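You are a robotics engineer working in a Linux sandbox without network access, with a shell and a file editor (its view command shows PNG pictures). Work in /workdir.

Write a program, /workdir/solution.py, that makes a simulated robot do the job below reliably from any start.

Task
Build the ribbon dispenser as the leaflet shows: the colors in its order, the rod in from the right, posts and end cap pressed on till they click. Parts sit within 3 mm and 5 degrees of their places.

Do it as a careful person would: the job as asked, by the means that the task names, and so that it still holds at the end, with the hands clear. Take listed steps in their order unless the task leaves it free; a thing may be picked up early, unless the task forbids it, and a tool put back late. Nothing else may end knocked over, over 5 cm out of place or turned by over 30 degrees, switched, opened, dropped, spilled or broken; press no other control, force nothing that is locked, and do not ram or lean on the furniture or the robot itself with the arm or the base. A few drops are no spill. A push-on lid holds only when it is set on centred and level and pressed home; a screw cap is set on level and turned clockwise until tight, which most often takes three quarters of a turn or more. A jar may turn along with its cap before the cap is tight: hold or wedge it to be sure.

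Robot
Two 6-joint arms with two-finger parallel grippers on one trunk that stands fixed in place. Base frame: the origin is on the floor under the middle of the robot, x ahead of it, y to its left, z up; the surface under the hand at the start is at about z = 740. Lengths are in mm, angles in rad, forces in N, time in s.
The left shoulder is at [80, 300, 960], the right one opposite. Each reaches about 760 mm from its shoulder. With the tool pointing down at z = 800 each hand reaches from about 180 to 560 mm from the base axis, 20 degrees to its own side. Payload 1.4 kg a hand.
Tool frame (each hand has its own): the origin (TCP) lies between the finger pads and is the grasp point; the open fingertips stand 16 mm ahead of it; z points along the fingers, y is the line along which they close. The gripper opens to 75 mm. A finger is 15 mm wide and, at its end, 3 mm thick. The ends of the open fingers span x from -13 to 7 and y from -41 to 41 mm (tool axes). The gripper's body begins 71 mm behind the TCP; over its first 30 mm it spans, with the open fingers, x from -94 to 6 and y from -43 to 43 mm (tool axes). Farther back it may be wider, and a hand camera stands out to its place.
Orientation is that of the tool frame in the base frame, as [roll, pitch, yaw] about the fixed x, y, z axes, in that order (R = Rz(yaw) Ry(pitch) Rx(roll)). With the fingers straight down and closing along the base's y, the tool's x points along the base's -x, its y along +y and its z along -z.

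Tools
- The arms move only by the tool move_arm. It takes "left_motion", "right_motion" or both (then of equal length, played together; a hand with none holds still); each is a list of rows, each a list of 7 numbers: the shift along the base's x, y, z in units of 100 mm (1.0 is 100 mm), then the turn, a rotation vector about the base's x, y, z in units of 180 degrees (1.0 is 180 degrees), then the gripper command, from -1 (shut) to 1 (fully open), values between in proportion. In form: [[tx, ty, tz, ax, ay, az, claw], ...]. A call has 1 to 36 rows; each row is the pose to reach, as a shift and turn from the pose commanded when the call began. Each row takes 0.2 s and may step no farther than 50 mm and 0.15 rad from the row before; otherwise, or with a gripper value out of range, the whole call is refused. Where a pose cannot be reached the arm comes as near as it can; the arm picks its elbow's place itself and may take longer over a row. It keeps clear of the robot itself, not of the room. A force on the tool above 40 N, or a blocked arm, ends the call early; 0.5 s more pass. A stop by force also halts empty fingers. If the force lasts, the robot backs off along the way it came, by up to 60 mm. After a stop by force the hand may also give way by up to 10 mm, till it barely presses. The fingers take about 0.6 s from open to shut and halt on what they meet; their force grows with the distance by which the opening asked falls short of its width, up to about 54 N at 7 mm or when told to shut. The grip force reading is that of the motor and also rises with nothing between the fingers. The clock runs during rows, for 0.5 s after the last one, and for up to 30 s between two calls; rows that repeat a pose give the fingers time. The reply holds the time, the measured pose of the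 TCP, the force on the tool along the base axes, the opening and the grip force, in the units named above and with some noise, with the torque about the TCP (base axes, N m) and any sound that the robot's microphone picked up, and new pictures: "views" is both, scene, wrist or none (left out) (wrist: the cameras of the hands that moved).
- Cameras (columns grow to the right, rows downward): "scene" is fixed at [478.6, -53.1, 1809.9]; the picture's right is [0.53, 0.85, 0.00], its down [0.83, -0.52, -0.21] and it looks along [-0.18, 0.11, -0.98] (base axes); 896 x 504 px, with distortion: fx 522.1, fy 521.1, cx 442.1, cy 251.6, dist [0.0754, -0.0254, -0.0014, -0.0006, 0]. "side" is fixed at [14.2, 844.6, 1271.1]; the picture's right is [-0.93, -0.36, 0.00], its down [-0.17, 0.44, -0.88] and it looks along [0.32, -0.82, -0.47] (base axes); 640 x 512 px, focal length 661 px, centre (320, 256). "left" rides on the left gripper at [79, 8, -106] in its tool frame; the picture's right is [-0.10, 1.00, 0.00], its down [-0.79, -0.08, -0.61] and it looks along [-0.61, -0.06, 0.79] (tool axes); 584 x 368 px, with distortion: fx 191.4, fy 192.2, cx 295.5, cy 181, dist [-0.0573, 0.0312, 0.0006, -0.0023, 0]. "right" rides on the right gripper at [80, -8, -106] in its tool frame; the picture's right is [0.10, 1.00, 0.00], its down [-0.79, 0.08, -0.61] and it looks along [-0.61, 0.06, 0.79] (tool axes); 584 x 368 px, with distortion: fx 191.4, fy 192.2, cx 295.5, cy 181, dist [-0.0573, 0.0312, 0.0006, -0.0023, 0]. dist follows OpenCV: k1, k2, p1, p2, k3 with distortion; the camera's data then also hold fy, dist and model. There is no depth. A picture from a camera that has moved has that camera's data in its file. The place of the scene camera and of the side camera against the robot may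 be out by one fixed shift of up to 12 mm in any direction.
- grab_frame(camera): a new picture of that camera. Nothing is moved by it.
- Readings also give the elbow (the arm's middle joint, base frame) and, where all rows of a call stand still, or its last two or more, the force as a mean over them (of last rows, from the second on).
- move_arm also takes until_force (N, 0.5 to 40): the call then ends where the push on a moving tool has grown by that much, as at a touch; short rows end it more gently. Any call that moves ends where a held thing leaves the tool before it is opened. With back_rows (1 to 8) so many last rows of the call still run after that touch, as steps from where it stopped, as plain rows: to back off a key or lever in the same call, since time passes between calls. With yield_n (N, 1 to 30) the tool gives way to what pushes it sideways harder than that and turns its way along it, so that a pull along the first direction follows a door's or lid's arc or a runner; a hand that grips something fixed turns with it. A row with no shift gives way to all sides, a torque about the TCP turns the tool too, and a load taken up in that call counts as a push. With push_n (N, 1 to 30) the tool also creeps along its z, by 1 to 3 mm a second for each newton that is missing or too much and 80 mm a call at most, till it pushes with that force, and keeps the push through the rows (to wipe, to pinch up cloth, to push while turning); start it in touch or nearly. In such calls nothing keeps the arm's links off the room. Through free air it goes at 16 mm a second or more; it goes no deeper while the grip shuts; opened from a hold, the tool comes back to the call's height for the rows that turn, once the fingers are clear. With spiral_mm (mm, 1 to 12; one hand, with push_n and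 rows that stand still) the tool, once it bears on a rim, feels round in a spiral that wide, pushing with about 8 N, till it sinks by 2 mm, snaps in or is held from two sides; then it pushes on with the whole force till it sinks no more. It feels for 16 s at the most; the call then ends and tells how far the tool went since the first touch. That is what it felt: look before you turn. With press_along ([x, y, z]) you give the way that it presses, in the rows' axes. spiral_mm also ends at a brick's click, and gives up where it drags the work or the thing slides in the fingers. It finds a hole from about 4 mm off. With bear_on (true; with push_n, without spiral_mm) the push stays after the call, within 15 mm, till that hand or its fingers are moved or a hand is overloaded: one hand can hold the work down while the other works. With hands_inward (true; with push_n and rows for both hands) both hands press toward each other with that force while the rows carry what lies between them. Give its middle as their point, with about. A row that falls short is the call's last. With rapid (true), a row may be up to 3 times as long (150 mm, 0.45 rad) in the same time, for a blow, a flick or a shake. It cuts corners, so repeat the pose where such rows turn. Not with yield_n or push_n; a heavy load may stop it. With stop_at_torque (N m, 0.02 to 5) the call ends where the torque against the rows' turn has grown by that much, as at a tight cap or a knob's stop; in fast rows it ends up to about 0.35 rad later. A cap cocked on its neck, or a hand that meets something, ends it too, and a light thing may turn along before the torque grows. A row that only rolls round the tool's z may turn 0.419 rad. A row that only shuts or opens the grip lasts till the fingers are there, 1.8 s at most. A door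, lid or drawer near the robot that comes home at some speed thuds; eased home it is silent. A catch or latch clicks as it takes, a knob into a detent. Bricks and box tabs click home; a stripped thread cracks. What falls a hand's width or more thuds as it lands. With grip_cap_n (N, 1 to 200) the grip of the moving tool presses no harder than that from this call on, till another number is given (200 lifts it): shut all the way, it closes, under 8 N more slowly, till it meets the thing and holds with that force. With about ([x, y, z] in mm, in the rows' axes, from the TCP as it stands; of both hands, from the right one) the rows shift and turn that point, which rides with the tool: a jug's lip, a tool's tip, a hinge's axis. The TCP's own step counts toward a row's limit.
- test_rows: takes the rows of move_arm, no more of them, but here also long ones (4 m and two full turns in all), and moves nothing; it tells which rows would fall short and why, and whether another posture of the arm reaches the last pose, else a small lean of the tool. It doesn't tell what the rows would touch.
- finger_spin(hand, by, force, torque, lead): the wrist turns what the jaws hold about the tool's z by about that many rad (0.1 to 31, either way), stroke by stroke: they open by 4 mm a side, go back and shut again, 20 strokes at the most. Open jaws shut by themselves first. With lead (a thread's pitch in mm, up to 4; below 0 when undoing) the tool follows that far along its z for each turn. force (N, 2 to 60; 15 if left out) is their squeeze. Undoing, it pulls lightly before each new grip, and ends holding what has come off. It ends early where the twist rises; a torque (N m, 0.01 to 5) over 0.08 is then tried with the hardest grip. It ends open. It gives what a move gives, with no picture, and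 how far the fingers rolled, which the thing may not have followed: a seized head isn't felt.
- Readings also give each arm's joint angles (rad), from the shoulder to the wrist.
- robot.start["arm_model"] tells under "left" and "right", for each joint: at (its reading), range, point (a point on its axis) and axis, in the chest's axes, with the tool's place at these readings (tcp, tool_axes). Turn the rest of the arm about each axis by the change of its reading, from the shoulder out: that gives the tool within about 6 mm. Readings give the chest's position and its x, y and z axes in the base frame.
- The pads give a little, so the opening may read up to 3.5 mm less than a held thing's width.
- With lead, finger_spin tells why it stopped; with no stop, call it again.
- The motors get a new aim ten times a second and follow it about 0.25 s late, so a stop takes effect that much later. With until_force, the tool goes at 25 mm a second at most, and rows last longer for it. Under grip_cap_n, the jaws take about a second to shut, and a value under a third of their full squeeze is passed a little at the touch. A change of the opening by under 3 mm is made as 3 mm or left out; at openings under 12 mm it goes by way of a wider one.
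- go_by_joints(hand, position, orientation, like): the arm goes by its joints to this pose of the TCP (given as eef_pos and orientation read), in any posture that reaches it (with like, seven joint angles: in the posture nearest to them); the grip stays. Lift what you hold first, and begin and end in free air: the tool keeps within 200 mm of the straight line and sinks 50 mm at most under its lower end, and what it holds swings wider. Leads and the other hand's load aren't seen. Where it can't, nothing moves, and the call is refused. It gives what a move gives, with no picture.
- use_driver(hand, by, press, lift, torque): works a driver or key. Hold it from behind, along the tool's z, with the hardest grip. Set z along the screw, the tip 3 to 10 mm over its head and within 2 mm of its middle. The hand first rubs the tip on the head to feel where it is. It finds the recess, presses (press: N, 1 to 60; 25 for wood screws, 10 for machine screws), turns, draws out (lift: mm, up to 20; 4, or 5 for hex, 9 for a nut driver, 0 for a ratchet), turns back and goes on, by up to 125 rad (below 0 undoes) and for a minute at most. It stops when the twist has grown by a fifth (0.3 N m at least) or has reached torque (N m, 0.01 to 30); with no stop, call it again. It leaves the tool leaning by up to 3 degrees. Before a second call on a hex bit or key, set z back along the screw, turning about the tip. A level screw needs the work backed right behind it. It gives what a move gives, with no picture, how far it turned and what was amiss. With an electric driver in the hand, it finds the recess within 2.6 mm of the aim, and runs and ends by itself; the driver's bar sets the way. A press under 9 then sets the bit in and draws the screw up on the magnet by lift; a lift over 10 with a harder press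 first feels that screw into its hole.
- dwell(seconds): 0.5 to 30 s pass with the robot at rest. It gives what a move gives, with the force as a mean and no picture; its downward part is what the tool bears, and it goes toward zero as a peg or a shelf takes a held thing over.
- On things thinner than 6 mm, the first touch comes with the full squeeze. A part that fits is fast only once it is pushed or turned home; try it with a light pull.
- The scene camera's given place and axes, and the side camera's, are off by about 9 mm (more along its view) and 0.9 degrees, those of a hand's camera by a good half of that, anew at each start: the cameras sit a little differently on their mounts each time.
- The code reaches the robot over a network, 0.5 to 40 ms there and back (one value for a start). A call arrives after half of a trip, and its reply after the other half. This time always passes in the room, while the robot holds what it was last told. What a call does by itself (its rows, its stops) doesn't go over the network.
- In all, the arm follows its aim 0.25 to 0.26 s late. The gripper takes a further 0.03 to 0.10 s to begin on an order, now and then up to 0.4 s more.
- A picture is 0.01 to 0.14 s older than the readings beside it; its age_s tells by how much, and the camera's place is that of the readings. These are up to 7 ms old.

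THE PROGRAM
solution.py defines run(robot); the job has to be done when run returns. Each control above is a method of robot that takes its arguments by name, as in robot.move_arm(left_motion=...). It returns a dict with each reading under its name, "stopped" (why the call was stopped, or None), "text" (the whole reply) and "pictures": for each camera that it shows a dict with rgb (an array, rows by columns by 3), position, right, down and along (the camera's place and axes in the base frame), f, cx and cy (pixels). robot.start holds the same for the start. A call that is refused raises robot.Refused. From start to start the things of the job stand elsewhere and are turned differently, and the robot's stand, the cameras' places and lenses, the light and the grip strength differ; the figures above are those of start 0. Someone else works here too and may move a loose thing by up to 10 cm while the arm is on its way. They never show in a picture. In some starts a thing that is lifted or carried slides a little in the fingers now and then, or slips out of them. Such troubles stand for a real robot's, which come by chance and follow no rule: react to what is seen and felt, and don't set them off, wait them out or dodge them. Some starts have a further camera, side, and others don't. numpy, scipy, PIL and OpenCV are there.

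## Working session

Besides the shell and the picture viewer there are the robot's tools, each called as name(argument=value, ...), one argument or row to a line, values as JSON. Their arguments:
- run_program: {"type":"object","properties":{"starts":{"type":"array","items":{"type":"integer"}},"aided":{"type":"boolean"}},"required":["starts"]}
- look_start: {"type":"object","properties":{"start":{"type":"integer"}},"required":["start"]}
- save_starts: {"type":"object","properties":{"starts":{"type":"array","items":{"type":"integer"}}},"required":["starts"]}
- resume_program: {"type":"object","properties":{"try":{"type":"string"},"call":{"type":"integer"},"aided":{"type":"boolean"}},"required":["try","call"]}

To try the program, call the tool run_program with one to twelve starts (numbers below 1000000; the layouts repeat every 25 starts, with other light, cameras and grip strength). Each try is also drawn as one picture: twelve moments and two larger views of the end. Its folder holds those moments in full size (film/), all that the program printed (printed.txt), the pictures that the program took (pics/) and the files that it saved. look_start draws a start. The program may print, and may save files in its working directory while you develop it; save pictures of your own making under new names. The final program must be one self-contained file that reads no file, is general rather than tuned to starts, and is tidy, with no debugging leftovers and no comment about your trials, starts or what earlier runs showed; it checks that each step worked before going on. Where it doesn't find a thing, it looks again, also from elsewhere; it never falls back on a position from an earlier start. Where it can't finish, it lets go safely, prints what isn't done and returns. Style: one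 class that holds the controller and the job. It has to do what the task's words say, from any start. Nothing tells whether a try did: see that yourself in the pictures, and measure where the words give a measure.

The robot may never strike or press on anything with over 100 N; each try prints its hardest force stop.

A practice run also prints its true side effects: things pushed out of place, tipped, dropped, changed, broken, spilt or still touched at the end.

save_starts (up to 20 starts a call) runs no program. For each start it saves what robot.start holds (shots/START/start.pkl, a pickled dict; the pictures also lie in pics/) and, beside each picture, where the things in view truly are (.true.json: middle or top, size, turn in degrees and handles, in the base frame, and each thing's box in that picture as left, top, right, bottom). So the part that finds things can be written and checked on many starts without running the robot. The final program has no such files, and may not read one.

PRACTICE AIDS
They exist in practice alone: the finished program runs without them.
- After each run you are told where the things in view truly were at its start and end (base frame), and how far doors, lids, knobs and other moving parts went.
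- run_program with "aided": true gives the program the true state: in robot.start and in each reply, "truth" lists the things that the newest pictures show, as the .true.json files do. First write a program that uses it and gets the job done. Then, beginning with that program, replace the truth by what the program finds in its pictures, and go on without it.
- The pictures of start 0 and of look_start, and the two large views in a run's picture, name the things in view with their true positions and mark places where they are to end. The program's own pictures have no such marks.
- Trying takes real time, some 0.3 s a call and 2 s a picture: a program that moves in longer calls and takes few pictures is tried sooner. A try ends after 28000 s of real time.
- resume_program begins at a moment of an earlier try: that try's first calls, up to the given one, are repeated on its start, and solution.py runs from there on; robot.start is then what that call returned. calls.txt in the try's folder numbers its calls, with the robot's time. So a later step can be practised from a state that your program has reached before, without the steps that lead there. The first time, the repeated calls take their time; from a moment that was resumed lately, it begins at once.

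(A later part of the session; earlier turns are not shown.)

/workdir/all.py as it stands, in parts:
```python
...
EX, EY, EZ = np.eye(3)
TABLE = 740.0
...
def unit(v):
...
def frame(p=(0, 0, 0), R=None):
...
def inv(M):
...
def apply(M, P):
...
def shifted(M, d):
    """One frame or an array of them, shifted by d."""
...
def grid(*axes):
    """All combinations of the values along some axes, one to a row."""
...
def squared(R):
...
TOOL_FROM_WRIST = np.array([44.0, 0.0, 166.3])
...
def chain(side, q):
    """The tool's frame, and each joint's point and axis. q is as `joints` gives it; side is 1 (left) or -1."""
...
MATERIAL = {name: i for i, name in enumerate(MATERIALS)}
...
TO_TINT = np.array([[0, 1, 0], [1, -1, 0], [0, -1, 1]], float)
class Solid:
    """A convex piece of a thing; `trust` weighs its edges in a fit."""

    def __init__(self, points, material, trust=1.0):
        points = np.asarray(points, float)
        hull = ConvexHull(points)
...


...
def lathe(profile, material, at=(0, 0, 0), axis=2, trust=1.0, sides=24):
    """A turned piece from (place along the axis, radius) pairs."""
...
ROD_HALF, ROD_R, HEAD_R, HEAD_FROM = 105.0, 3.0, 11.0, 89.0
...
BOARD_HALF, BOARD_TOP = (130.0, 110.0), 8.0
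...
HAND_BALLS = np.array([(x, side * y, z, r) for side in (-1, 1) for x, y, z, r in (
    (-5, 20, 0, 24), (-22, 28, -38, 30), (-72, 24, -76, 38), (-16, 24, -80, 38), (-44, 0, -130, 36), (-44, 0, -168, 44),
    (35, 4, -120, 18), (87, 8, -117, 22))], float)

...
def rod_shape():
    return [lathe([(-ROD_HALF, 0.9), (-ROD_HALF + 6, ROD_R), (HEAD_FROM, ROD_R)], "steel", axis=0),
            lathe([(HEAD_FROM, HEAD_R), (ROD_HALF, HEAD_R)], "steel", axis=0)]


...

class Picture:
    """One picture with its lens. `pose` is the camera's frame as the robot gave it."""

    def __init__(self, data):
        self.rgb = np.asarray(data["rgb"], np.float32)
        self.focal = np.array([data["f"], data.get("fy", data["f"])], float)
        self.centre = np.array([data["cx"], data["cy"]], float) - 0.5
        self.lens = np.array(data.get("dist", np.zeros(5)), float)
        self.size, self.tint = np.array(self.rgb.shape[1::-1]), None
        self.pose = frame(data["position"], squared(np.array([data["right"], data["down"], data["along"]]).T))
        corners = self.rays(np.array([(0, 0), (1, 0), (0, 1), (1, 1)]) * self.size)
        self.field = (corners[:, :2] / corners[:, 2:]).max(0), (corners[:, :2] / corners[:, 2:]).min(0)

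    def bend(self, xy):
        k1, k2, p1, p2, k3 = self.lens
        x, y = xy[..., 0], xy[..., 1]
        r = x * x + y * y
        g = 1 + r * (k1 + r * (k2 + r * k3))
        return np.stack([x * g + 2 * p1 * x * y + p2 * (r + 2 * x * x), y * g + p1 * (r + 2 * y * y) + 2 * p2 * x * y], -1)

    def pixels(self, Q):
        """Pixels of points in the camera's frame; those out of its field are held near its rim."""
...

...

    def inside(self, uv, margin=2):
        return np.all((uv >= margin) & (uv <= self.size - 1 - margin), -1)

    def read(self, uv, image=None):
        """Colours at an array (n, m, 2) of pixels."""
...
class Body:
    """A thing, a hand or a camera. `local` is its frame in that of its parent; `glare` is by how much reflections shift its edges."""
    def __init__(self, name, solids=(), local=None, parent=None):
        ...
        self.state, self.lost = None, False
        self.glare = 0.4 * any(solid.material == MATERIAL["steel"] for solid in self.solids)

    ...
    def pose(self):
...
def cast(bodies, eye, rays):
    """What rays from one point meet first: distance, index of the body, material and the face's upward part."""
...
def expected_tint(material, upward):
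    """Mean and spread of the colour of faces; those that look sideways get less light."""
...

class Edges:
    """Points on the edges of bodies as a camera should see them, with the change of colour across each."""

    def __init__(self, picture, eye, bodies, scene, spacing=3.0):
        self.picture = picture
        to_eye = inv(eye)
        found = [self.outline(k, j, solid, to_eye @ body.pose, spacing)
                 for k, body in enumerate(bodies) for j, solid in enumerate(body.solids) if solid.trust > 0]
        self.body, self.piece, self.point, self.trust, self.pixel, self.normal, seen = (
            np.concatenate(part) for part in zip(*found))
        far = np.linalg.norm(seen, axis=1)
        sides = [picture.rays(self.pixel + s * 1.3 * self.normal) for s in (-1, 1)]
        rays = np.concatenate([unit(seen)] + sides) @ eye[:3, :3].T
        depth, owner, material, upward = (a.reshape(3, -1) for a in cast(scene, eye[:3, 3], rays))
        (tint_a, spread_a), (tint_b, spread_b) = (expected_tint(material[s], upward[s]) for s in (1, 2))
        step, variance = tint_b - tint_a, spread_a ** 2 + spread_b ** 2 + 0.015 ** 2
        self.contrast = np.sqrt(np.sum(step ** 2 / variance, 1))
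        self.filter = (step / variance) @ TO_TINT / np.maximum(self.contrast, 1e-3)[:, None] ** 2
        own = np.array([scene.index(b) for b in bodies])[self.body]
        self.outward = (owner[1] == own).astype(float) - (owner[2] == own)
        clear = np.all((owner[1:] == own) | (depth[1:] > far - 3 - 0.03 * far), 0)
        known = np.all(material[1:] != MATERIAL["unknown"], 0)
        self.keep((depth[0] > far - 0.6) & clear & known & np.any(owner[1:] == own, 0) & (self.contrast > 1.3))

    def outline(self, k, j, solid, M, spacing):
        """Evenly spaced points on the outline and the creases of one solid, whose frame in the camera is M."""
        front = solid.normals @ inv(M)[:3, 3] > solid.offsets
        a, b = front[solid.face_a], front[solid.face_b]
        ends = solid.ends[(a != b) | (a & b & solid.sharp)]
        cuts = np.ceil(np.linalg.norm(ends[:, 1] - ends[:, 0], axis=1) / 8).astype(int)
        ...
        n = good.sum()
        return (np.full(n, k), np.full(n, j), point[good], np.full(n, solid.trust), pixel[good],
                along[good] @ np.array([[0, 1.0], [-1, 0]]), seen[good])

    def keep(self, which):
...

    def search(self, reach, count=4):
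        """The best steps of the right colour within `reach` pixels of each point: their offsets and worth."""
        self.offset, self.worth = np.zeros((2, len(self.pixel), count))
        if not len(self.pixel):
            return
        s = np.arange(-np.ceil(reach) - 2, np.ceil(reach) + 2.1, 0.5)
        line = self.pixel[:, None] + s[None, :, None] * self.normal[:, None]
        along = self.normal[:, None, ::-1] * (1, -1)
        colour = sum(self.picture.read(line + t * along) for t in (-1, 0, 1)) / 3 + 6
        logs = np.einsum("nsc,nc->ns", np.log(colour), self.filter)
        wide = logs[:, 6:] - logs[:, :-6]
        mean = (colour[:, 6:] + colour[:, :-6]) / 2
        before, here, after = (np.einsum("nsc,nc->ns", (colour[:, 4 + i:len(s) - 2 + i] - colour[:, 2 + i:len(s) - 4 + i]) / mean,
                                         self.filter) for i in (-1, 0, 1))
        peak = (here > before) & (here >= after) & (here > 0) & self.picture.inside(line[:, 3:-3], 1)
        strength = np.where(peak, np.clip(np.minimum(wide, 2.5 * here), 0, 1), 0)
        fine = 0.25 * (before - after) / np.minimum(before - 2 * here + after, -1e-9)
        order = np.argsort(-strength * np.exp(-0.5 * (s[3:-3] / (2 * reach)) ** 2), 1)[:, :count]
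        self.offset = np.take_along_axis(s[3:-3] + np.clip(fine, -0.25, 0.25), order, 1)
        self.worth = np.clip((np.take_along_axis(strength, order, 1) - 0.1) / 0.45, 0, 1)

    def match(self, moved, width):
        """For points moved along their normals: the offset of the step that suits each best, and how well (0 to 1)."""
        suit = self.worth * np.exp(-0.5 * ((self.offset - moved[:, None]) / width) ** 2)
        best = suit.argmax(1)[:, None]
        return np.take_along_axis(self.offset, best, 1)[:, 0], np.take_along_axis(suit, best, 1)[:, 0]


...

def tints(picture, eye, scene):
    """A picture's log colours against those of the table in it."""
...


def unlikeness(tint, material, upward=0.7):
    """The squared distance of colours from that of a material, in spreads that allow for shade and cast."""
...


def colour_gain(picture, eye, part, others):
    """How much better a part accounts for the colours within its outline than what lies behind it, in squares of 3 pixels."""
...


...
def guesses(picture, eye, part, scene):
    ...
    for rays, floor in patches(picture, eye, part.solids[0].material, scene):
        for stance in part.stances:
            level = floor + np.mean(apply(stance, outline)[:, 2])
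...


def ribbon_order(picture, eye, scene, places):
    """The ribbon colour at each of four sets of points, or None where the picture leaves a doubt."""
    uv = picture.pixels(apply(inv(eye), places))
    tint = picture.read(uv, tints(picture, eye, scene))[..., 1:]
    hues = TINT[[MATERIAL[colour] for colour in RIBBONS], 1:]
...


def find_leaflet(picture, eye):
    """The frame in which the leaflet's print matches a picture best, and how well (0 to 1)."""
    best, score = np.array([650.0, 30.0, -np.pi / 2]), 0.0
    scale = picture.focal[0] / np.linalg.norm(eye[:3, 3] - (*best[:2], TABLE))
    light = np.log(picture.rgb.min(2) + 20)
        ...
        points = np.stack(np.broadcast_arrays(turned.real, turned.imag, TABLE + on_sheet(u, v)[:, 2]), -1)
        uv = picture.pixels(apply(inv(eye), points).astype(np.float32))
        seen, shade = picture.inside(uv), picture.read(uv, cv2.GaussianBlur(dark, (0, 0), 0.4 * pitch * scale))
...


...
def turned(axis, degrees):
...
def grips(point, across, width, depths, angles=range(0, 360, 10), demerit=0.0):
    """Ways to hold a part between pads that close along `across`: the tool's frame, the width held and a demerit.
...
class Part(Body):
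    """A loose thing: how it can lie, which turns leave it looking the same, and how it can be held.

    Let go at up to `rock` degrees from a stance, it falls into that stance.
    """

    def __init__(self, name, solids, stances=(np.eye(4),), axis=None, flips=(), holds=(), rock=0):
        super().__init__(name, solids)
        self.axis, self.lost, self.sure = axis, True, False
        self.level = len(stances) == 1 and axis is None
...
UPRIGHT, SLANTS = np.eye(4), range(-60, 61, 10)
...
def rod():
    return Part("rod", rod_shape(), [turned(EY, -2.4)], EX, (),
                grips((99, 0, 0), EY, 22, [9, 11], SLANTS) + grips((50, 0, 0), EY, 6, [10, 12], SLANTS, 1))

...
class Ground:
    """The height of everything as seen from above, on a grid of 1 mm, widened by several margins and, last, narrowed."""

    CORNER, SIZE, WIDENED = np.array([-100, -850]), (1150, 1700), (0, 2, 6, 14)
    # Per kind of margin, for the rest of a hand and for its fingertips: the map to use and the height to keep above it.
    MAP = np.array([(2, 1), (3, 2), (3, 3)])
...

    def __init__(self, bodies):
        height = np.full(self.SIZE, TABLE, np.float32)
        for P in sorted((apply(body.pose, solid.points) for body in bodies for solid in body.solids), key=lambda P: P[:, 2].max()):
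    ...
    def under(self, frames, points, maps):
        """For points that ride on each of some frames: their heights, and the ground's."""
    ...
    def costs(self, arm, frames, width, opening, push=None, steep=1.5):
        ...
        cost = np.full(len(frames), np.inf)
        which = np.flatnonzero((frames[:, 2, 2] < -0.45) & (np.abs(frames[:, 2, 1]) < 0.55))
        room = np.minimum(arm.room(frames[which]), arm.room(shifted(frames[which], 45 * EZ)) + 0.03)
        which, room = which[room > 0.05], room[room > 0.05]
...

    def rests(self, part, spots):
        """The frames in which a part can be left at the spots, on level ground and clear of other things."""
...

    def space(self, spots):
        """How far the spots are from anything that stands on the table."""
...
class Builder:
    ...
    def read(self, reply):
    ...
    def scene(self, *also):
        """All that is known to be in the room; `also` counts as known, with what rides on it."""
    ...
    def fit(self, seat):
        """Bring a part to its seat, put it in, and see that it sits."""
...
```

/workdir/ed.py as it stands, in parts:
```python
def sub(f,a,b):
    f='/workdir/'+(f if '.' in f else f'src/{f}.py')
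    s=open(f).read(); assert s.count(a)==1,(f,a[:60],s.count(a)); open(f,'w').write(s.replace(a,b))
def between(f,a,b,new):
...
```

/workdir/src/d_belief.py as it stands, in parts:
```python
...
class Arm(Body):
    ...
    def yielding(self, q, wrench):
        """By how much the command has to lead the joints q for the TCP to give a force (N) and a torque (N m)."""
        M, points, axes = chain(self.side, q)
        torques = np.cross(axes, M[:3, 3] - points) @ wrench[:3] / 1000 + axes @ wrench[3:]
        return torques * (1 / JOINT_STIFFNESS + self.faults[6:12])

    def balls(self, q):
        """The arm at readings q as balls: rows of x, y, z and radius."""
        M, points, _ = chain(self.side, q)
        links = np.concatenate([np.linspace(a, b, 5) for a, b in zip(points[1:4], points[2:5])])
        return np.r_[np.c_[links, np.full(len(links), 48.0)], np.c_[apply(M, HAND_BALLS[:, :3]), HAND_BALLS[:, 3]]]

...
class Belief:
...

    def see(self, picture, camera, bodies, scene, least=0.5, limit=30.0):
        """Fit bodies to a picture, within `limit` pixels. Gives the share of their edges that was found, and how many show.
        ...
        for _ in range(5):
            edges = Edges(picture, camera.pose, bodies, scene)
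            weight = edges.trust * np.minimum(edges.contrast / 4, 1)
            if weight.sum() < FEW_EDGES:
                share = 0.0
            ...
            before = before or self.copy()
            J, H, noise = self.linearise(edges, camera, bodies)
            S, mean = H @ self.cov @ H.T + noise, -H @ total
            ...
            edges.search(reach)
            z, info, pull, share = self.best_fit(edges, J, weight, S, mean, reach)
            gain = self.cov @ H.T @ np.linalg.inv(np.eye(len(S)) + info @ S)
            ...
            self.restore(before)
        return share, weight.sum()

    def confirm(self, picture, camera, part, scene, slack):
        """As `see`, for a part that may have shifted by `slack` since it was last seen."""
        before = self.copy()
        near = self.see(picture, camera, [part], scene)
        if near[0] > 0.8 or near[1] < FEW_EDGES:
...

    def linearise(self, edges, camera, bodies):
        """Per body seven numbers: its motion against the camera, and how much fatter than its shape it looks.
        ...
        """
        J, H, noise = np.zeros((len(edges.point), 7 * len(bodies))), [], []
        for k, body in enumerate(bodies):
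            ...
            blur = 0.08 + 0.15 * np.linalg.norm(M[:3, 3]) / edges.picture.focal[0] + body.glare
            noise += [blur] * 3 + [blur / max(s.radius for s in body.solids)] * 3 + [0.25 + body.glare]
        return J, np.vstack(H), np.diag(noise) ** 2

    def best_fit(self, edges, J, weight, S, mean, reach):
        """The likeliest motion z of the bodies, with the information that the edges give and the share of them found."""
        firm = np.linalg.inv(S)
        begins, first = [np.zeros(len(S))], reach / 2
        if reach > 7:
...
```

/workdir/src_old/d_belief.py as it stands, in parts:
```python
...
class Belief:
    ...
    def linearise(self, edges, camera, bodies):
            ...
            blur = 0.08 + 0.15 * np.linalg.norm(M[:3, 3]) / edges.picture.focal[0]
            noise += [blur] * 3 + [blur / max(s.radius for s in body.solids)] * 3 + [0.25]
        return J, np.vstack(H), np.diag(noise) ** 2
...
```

View /workdir/tmp/a.png

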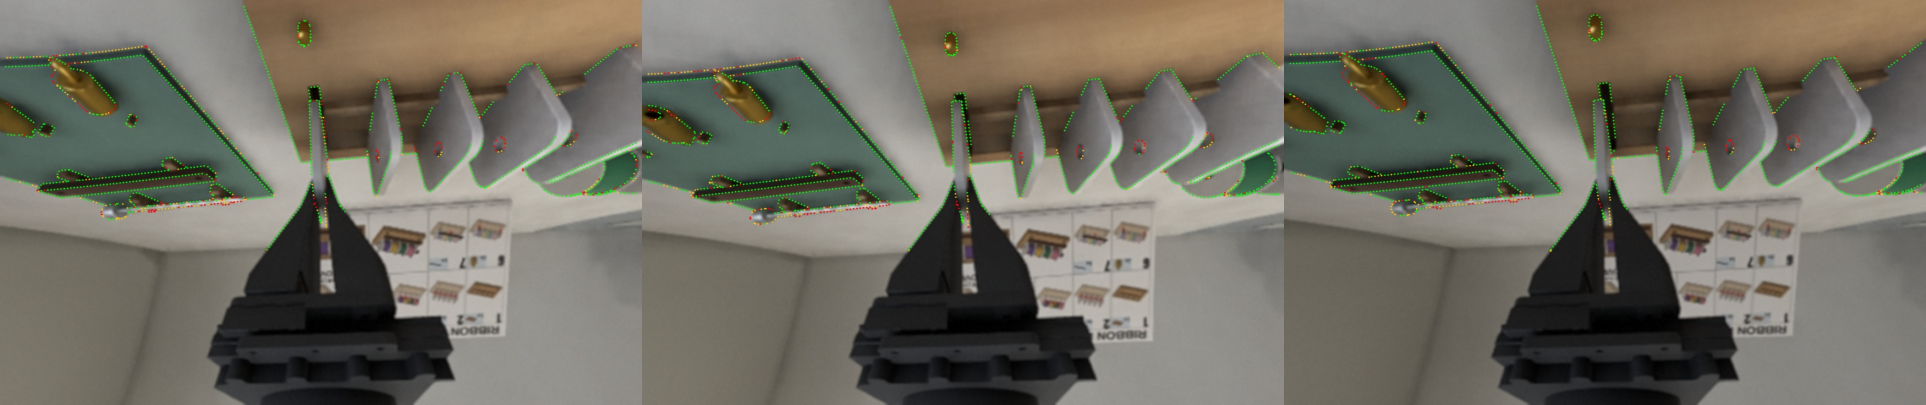

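```bash
cd /workdir && df -h . | tail -1 && cp -r src /tmp/src_020 && cat > e3.py <<'E'
from ed import *
# ---- shapes
sub('b_shapes','''    """A convex piece of a thing; `trust` weighs its edges in a fit."""

    def __init__(self, points, material, trust=1.0):
''','''    """A convex piece of a thing; `trust` weighs its edges in a fit. A slim piece that mirrors the room has a `core` line and a `girth`."""

    def __init__(self, points, material, trust=1.0):
        self.core, self.girth = None, 0.0
''')
sub('b_shapes','''    return [lathe([(-ROD_HALF, 0.9), (-ROD_HALF + 6, ROD_R), (HEAD_FROM, ROD_R)], "steel", axis=0),
            lathe([(HEAD_FROM, HEAD_R), (ROD_HALF, HEAD_R)], "steel", axis=0)]
''','''    shaft = lathe([(-ROD_HALF, 0.9), (-ROD_HALF + 6, ROD_R), (HEAD_FROM, ROD_R)], "steel", axis=0)
    shaft.core, shaft.girth = np.array([[(-ROD_HALF + 4, 0, 0), (HEAD_FROM - 3, 0, 0)]]), ROD_R
    return [shaft, lathe([(HEAD_FROM, HEAD_R), (ROD_HALF, HEAD_R)], "steel", axis=0)]
''')
sub('b_shapes','(-44, 0, -168, 44),\n','(-44, 0, -168, 44),\n')
# ---- pictures
between('c_view','class Picture:','    def bend(self, xy):','''class Picture:
    """One picture with its lens, its camera and the hands that may show in it. `pose` is the camera's frame as the robot gave it."""

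    def __init__(self, data, camera=None, hands=()):
        self.rgb, self.camera, self.hands = np.asarray(data["rgb"], np.float32), camera, list(hands)
        self.focal = np.array([data["f"], data.get("fy", data["f"])], float)
        self.centre = np.array([data["cx"], data["cy"]], float) - 0.5
        self.lens = np.array(data.get("dist", np.zeros(5)), float)
        self.size, self.tint = np.array(self.rgb.shape[1::-1]), None
        self.pose = frame(data["position"], squared(np.array([data["right"], data["down"], data["along"]]).T))
        corners = self.rays(np.array([(0, 0), (1, 0), (0, 1), (1, 1)]) * self.size)
        self.field = (corners[:, :2] / corners[:, 2:]).max(0), (corners[:, :2] / corners[:, 2:]).min(0)

    def freeze(self):
        """Keep the camera and the hands where they are now, so that the picture stays of use when the arms move on."""
        self.camera, *self.hands = (Body(body.name, body.solids, body.pose) for body in [self.camera] + self.hands)
        return self

''')
sub('c_view','''    def inside(self, uv, margin=2):''','''    def project(self, points):
        """Pixels of points in the room."""
        return self.pixels(apply(inv(self.camera.pose), points))

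    def trace(self, uv, bodies):
        """What shows at some pixels: their rays in the room's axes, and all that `cast` tells."""
        rays = self.rays(uv) @ self.camera.pose[:3, :3].T
        return rays, *cast(bodies, self.camera.place, rays)

    def inside(self, uv, margin=2):''')
sub('c_view','self.glare = 0.4 * any(solid.material == MATERIAL["steel"] for solid in self.solids)','self.glare = 0.25 * max((solid.girth for solid in self.solids), default=0)')
between('c_view','class Edges:','    def outline(self','''class Edges:
    """Points on the edges of bodies as a camera should see them, with the change of colour across each.

    Where the colours on the two sides are much alike, the edge is `vague`: any step in brightness will do.
    """

    def __init__(self, picture, bodies, scene, spacing=3.0):
        self.picture = picture
        to_eye = inv(picture.camera.pose)
        found = [self.outline(k, solid, to_eye @ body.pose, spacing) for k, body in enumerate(bodies) for solid in body.solids if solid.trust > 0]
        self.body, self.trust, self.girth, self.point, self.pixel, self.normal, far = (np.concatenate(part) for part in zip(*found))
        across = np.concatenate([self.pixel + s * self.normal for s in (0, -1.3, 1.3)])
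        depth, owner, material, upward = (a.reshape(3, -1) for a in picture.trace(across, scene)[1:])
        (tint_a, spread_a), (tint_b, spread_b) = (expected_tint(material[s], upward[s]) for s in (1, 2))
        step, variance = tint_b - tint_a, spread_a ** 2 + spread_b ** 2 + 0.015 ** 2
        contrast = np.sqrt(np.sum(step ** 2 / variance, 1))
        own, streak = np.array([scene.index(b) for b in bodies])[self.body], self.girth > 0
        self.girth *= picture.focal[0] / far
        self.vague, self.outward = (contrast < 2.5) | streak, ((owner[1] == own).astype(float) - (owner[2] == own)) * ~streak
        self.filter = np.where(self.vague[:, None], (2.0, 3.3, 1.4), (step / variance) @ TO_TINT / np.maximum(contrast, 1)[:, None] ** 2)
        self.trust *= np.where(streak, 1, np.clip(contrast / 4, 0.3, 1))
        clear = np.all((owner[1:] == own) | (depth[1:] > far - 3 - 0.03 * far), 0) & np.any(owner[1:] == own, 0) & (depth[0] > far - 0.6)
        marked = np.all(material[1:] != MATERIAL["unknown"], 0) & ((contrast > 1.3) | (material[1] != material[2]))
        self.keep(np.where(streak, owner[0] == own, clear & marked))

''')
sub('c_view','''    def outline(self, k, j, solid, M, spacing):
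        """Evenly spaced points on the outline and the creases of one solid, whose frame in the camera is M."""''','''    def outline(self, k, solid, M, spacing):
        """Evenly spaced points on the outline and the creases of one solid, or on its core; its frame in the camera is M."""''')
sub('c_view','ends = solid.ends[(a != b) | (a & b & solid.sharp)]','ends = solid.core if solid.girth else solid.ends[(a != b) | (a & b & solid.sharp)]')
sub('c_view','''        return (np.full(n, k), np.full(n, j), point[good], np.full(n, solid.trust), pixel[good],
                along[good] @ np.array([[0, 1.0], [-1, 0]]), seen[good])''','''        return (np.full(n, k), np.full(n, float(solid.trust)), np.full(n, solid.girth), point[good], pixel[good],
                along[good] @ np.array([[0, 1.0], [-1, 0]]), np.linalg.norm(seen[good], axis=1))''')
between('c_view','    def search(self, reach, count=4):','    def match(self','''    def search(self, reach, count=4):
        """The best steps of the right colour, or streaks, within `reach` pixels of each point: their offsets and worth."""
        end = np.ceil(reach + self.girth.max()) + 2
        s = np.arange(-end, end + 0.1, 0.5)
        line = self.pixel[:, None] + s[None, :, None] * self.normal[:, None]
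        along = self.normal[:, None, ::-1] * (1, -1)
        colour = sum(self.picture.read(line + t * along) for t in (-1, 0, 1)) / 3 + 6
        s, mean = s[3:-3], (colour[:, 6:] + colour[:, :-6]) / 2
        wide = np.einsum("nsc,nc->ns", np.log(colour[:, 6:] / colour[:, :-6]), self.filter)
        slopes = np.array([np.einsum("nsc,nc->ns", (colour[:, 4 + i:len(s) + 4 + i] - colour[:, 2 + i:len(s) + 2 + i]) / mean, self.filter)
                           for i in (-1, 0, 1)])
        sign = np.where(self.vague[:, None], np.sign(slopes[1]), 1)
        response, strength = slopes * sign, np.minimum(wide * sign, 2.5 * slopes[1] * sign)
        if (streak := self.girth > 0).any():
            window = np.maximum(1 - ((s[:, None] - s) / (self.girth[streak, None, None] + 1.5)) ** 2, 0)
            rise, fall = (np.einsum("nij,knj->kni", window, np.maximum(k * slopes[1:2, streak] - 0.1, 0))[0] for k in (1, -1))
            strength[streak] = 0.5 * rise * fall / (rise + fall + 1e-6)
            response[:, streak] = [np.roll(strength[streak], k, 1) for k in (1, 0, -1)]
        before, here, after = response
        peak = (here > before) & (here >= after) & self.picture.inside(line[:, 3:-3], 1)
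        strength = np.where(peak, np.clip(strength, 0, 1), 0)
        fine = 0.25 * (before - after) / np.minimum(before - 2 * here + after, -1e-9)
        order = np.argsort(-strength * np.exp(-0.5 * (s / (2 * reach)) ** 2), 1)[:, :count]
        self.offset = np.take_along_axis(s + np.clip(fine, -0.25, 0.25), order, 1)
        self.worth = np.clip((np.take_along_axis(strength, order, 1) - 0.1 - 0.1 * self.vague[:, None]) / 0.45, 0, 1)

''')
sub('c_view','np.einsum("nij,knj->kni", window, np.maximum(k * slopes[1:2, streak] - 0.1, 0))[0]','np.einsum("nij,nj->ni", window, np.maximum(k * slopes[1, streak] - 0.1, 0))')
# ---- finding
between('c_wfind','def tints(','def unlikeness','''def tints(picture, scene):
    """A picture's log colours against those of the table in it."""
    if picture.tint is not None:
        return picture.tint
    logs = np.log(cv2.GaussianBlur(picture.rgb, (0, 0), 0.7) + 6) @ TO_TINT.T.astype(np.float32)
    uv = grid(*(np.arange(4, n - 4, 9) for n in picture.size)).astype(int)
    rays, depth, owner, _, _ = picture.trace(uv, scene)
    x, y, _ = (picture.camera.place + rays * np.minimum(depth, 1e4)[:, None]).T
    bare = (owner < 0) & (x > 250) & (x < 800) & (np.abs(y) < 560)
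    sample = logs[uv[:, 1], uv[:, 0]][bare if bare.sum() > 20 else slice(None)][:1500]
    kin = np.exp(-0.5 * np.sum(((sample[:, None] - sample) / (0.25, 0.035, 0.035)) ** 2, 2))
    kin = kin[np.argmax(kin.sum(1) * np.exp(sample[:, 0]))]
    picture.tint = logs - kin @ sample / kin.sum()
    return picture.tint


''')
between('c_wfind','def colour_gain','        for stance in part.stances:','''def colour_gain(picture, part, others):
    """How much better a part accounts for the colours within its outline than what lies behind it, in squares of 3 pixels."""
    uv = picture.project(apply(part.pose, part.points))
    pitch = max(np.sqrt(np.prod(np.ptp(uv, axis=0)) / 1200), 1.0)
    uv = grid(*(np.arange(low, high + 1, pitch) for low, high in zip(uv.min(0), uv.max(0))))
    uv = uv[picture.inside(uv)]
    if not len(uv):
        return 0.0
    tint = picture.read(uv[None], tints(picture, others))[0]
    _, far, _, *behind = picture.trace(uv, others)
    _, near, owner, *own = picture.trace(uv, [part])
    gain = np.minimum(unlikeness(tint, *behind), 10) - np.minimum(unlikeness(tint, *own), 10)
    return gain[(owner == 0) & (near < far)].sum() / 10 * (pitch / 3) ** 2


def coloured(picture, material, scene):
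    """The pixels of a material's colour that the scene does not account for."""
    tint = tints(picture, scene)
    misfit = unlikeness(tint, material)
    v, u = np.nonzero(misfit < 7)
    *_, behind, upward = picture.trace(np.c_[u, v], scene)
    mask = np.zeros(misfit.shape, np.uint8)
    mask[v, u] = (misfit[v, u] < unlikeness(tint[v, u], behind, upward) - 2) & (behind != MATERIAL["hand"])
    return cv2.morphologyEx(mask, cv2.MORPH_OPEN, np.ones((2, 2)))


def outlined(picture, scene):
    """The pixels on edges where the scene has a plain face."""
    light = cv2.GaussianBlur(tints(picture, scene)[..., 0], (0, 0), 0.7)
    slope = np.stack(np.gradient(light)[::-1], -1)
    v, u = np.nonzero(np.linalg.norm(slope - cv2.GaussianBlur(slope, (0, 0), 4), axis=-1) > 0.018)
    sides = [np.array(picture.trace(np.c_[u, v] + s * unit(slope[v, u]), scene)[2:]) for s in (-4, 0, 4)]
    mask = np.zeros(light.shape, np.uint8)
    mask[v, u] = np.all(np.ptp(sides, axis=0) < 0.1, 0) & (sides[1][1] < MATERIAL["hand"]) & (sides[1][2] > 0.9)
    return cv2.morphologyEx(mask, cv2.MORPH_OPEN, np.ones((2, 2)))


def patches(picture, material, scene):
    """Patches in which a thing of some material may lie: each one's rays and the height under it."""
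    masks = [(coloured(picture, material, scene), 3)]
    if material in (MATERIAL["white"], MATERIAL["steel"]):
        masks.append((outlined(picture, scene), 7))
    for mask, bridge in masks:
        v, u = np.nonzero(mask)
        rays, depth, *_ = picture.trace(np.c_[u, v], scene)
        x, y, z = (picture.camera.place + rays * np.minimum(depth, 1e4)[:, None]).T
        mask[v, u] = (x > 150) & (x < 950) & (np.abs(y) < 780)
        count, labels = cv2.connectedComponents(cv2.dilate(mask, np.ones((bridge, bridge))))
        label = (labels * mask)[v, u]
        for k in 1 + np.flatnonzero(np.bincount(label, minlength=count)[1:] > 9):
            yield rays[label == k], np.percentile(z[label == k], 30)


def guesses(picture, part, scene):
    """Frames in which a part would fill the patches of its colour, the likeliest first."""
    outline = np.concatenate([s.points for s in part.solids if s.material == part.solids[0].material])
    start, found = picture.camera.place, []
    for rays, floor in patches(picture, part.solids[0].material, scene):
''')
sub('c_wfind','def ribbon_order(picture, eye, scene, places):','def ribbon_order(picture, scene, places):')
sub('c_wfind','''    uv = picture.pixels(apply(inv(eye), places))
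    tint = picture.read(uv, tints(picture, eye, scene))[..., 1:]''','''    uv = picture.project(places)
    tint = picture.read(uv, tints(picture, scene))[..., 1:]''')
sub('c_wfind','def find_leaflet(picture, eye):','def find_leaflet(picture):')
sub('c_wfind','np.linalg.norm(eye[:3, 3] - (*best[:2], TABLE))','np.linalg.norm(picture.camera.place - (*best[:2], TABLE))')
sub('c_wfind','uv = picture.pixels(apply(inv(eye), points).astype(np.float32))','uv = picture.project(points)')
# ---- belief
s=open('src/d_belief.py').read()
s=s.replace('def see(self, picture, camera, bodies,','def see(self, picture, bodies,').replace('''            edges = Edges(picture, camera.pose, bodies, scene)
            weight = edges.trust * np.minimum(edges.contrast / 4, 1)
            if weight.sum() < FEW_EDGES:''','''            edges = Edges(picture, bodies, scene)
            if edges.trust.sum() < FEW_EDGES:''').replace('self.linearise(edges, camera, bodies)','self.linearise(edges, bodies)').replace('self.best_fit(edges, J, weight, S, mean, reach)','self.best_fit(edges, J, S, mean, reach)').replace('return share, weight.sum()','return share, edges.trust.sum()')
s=s.replace('def confirm(self, picture, camera, part,','def confirm(self, picture, part,').replace('self.see(picture, camera, [part], scene)','self.see(picture, [part], scene)').replace('def linearise(self, edges, camera, bodies):','def linearise(self, edges, bodies):')
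s=s.replace('J, H, noise = np.zeros((len(edges.point), 7 * len(bodies))), [], []','camera, J, H, noise = edges.picture.camera, np.zeros((len(edges.point), 7 * len(bodies))), [], []')
s=s.replace('def best_fit(self, edges, J, weight, S, mean, reach):','def best_fit(self, edges, J, S, mean, reach):').replace('firm = np.linalg.inv(S)\n','firm, weight = np.linalg.inv(S), edges.trust\n').replace('+ [0.25 + body.glare]','+ [0.25]')
s=s.replace('''        M, points, _ = chain(self.side, q)
        links = np.concatenate([np.linspace(a, b, 5) for a, b in zip(points[1:4], points[2:5])])
''','''        M, points, axes = chain(self.side, q)
        links = np.concatenate([np.linspace(a, b, 5) for a, b in zip(points[1:4], points[2:5])] + [[points[4] + 55 * axes[4]]])
''')
open('src/d_belief.py','w').write(s)
# ---- parts
sub('c_wparts','self.axis, self.lost, self.sure = axis, True, False','self.axis, self.lost, self.sure, self.stray = axis, True, False, False')
sub('c_wparts','''    Let go at up to `rock` degrees from a stance, it falls into that stance.''','''    Let go at up to `rock` degrees from a stance, it falls into that stance. One that is `stray` has fallen and may lie anyhow.''')
sub('c_wparts','''    return Part("rod", rod_shape(), [turned(EY, -2.4)], EX, (),
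                grips((99, 0, 0), EY, 22, [9, 11], SLANTS) + grips((50, 0, 0), EY, 6, [10, 12], SLANTS, 1))''','''    return Part("rod", rod_shape(), [turned(EY, -2.4)], EX, (), [hold for across in (EY, -EY) for hold in grips(
        (99, 0, 0), across, 22, [9, 11], SLANTS) + grips((50, 0, 0), across, 6, [10, 12], SLANTS, 1)])''')
# ---- ground
sub('d_ground','''    def __init__(self, bodies):
        height =''','''    def __init__(self, bodies, wall):
        self.wall = wall
        height =''')
sub('d_ground','''widened by several margins and, last, narrowed."""''','''widened by several margins and, last, narrowed.

    A wall stands on the right, at y = `wall`.
    """''')
sub('d_ground','''        which = np.flatnonzero((frames[:, 2, 2] < -0.45) & (np.abs(frames[:, 2, 1]) < 0.55))
''','''        clear = np.minimum(frames[:, 1, 3] + 40, frames[:, 1, 3] - frames[:, 1, :3] @ TOOL_FROM_WRIST) > self.wall + 160
        which = np.flatnonzero(clear & (frames[:, 2, 2] < -0.45) & (np.abs(frames[:, 2, 1]) < 0.55))
''')
between('d_ground','    def rests(self, part, spots):','    def space(','''    def rests(self, part, frames):
        """Those of a part's frames at floor level in which it can be left on the table or a board, clear of other things; raised onto it."""
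        low, high = (self.under(frames, part.points, k)[1] for k in (0, 3))
        level = (high.max(1) - low.min(1) < 1) & (low.min(1) < TABLE + BOARD_TOP + 2)
        return shifted(frames[level], low[level].max(1)[:, None] * EZ)

''')
E
python3 e3.py
```

```text
/dev/vda        252G  2.7G   79G   4% /
```

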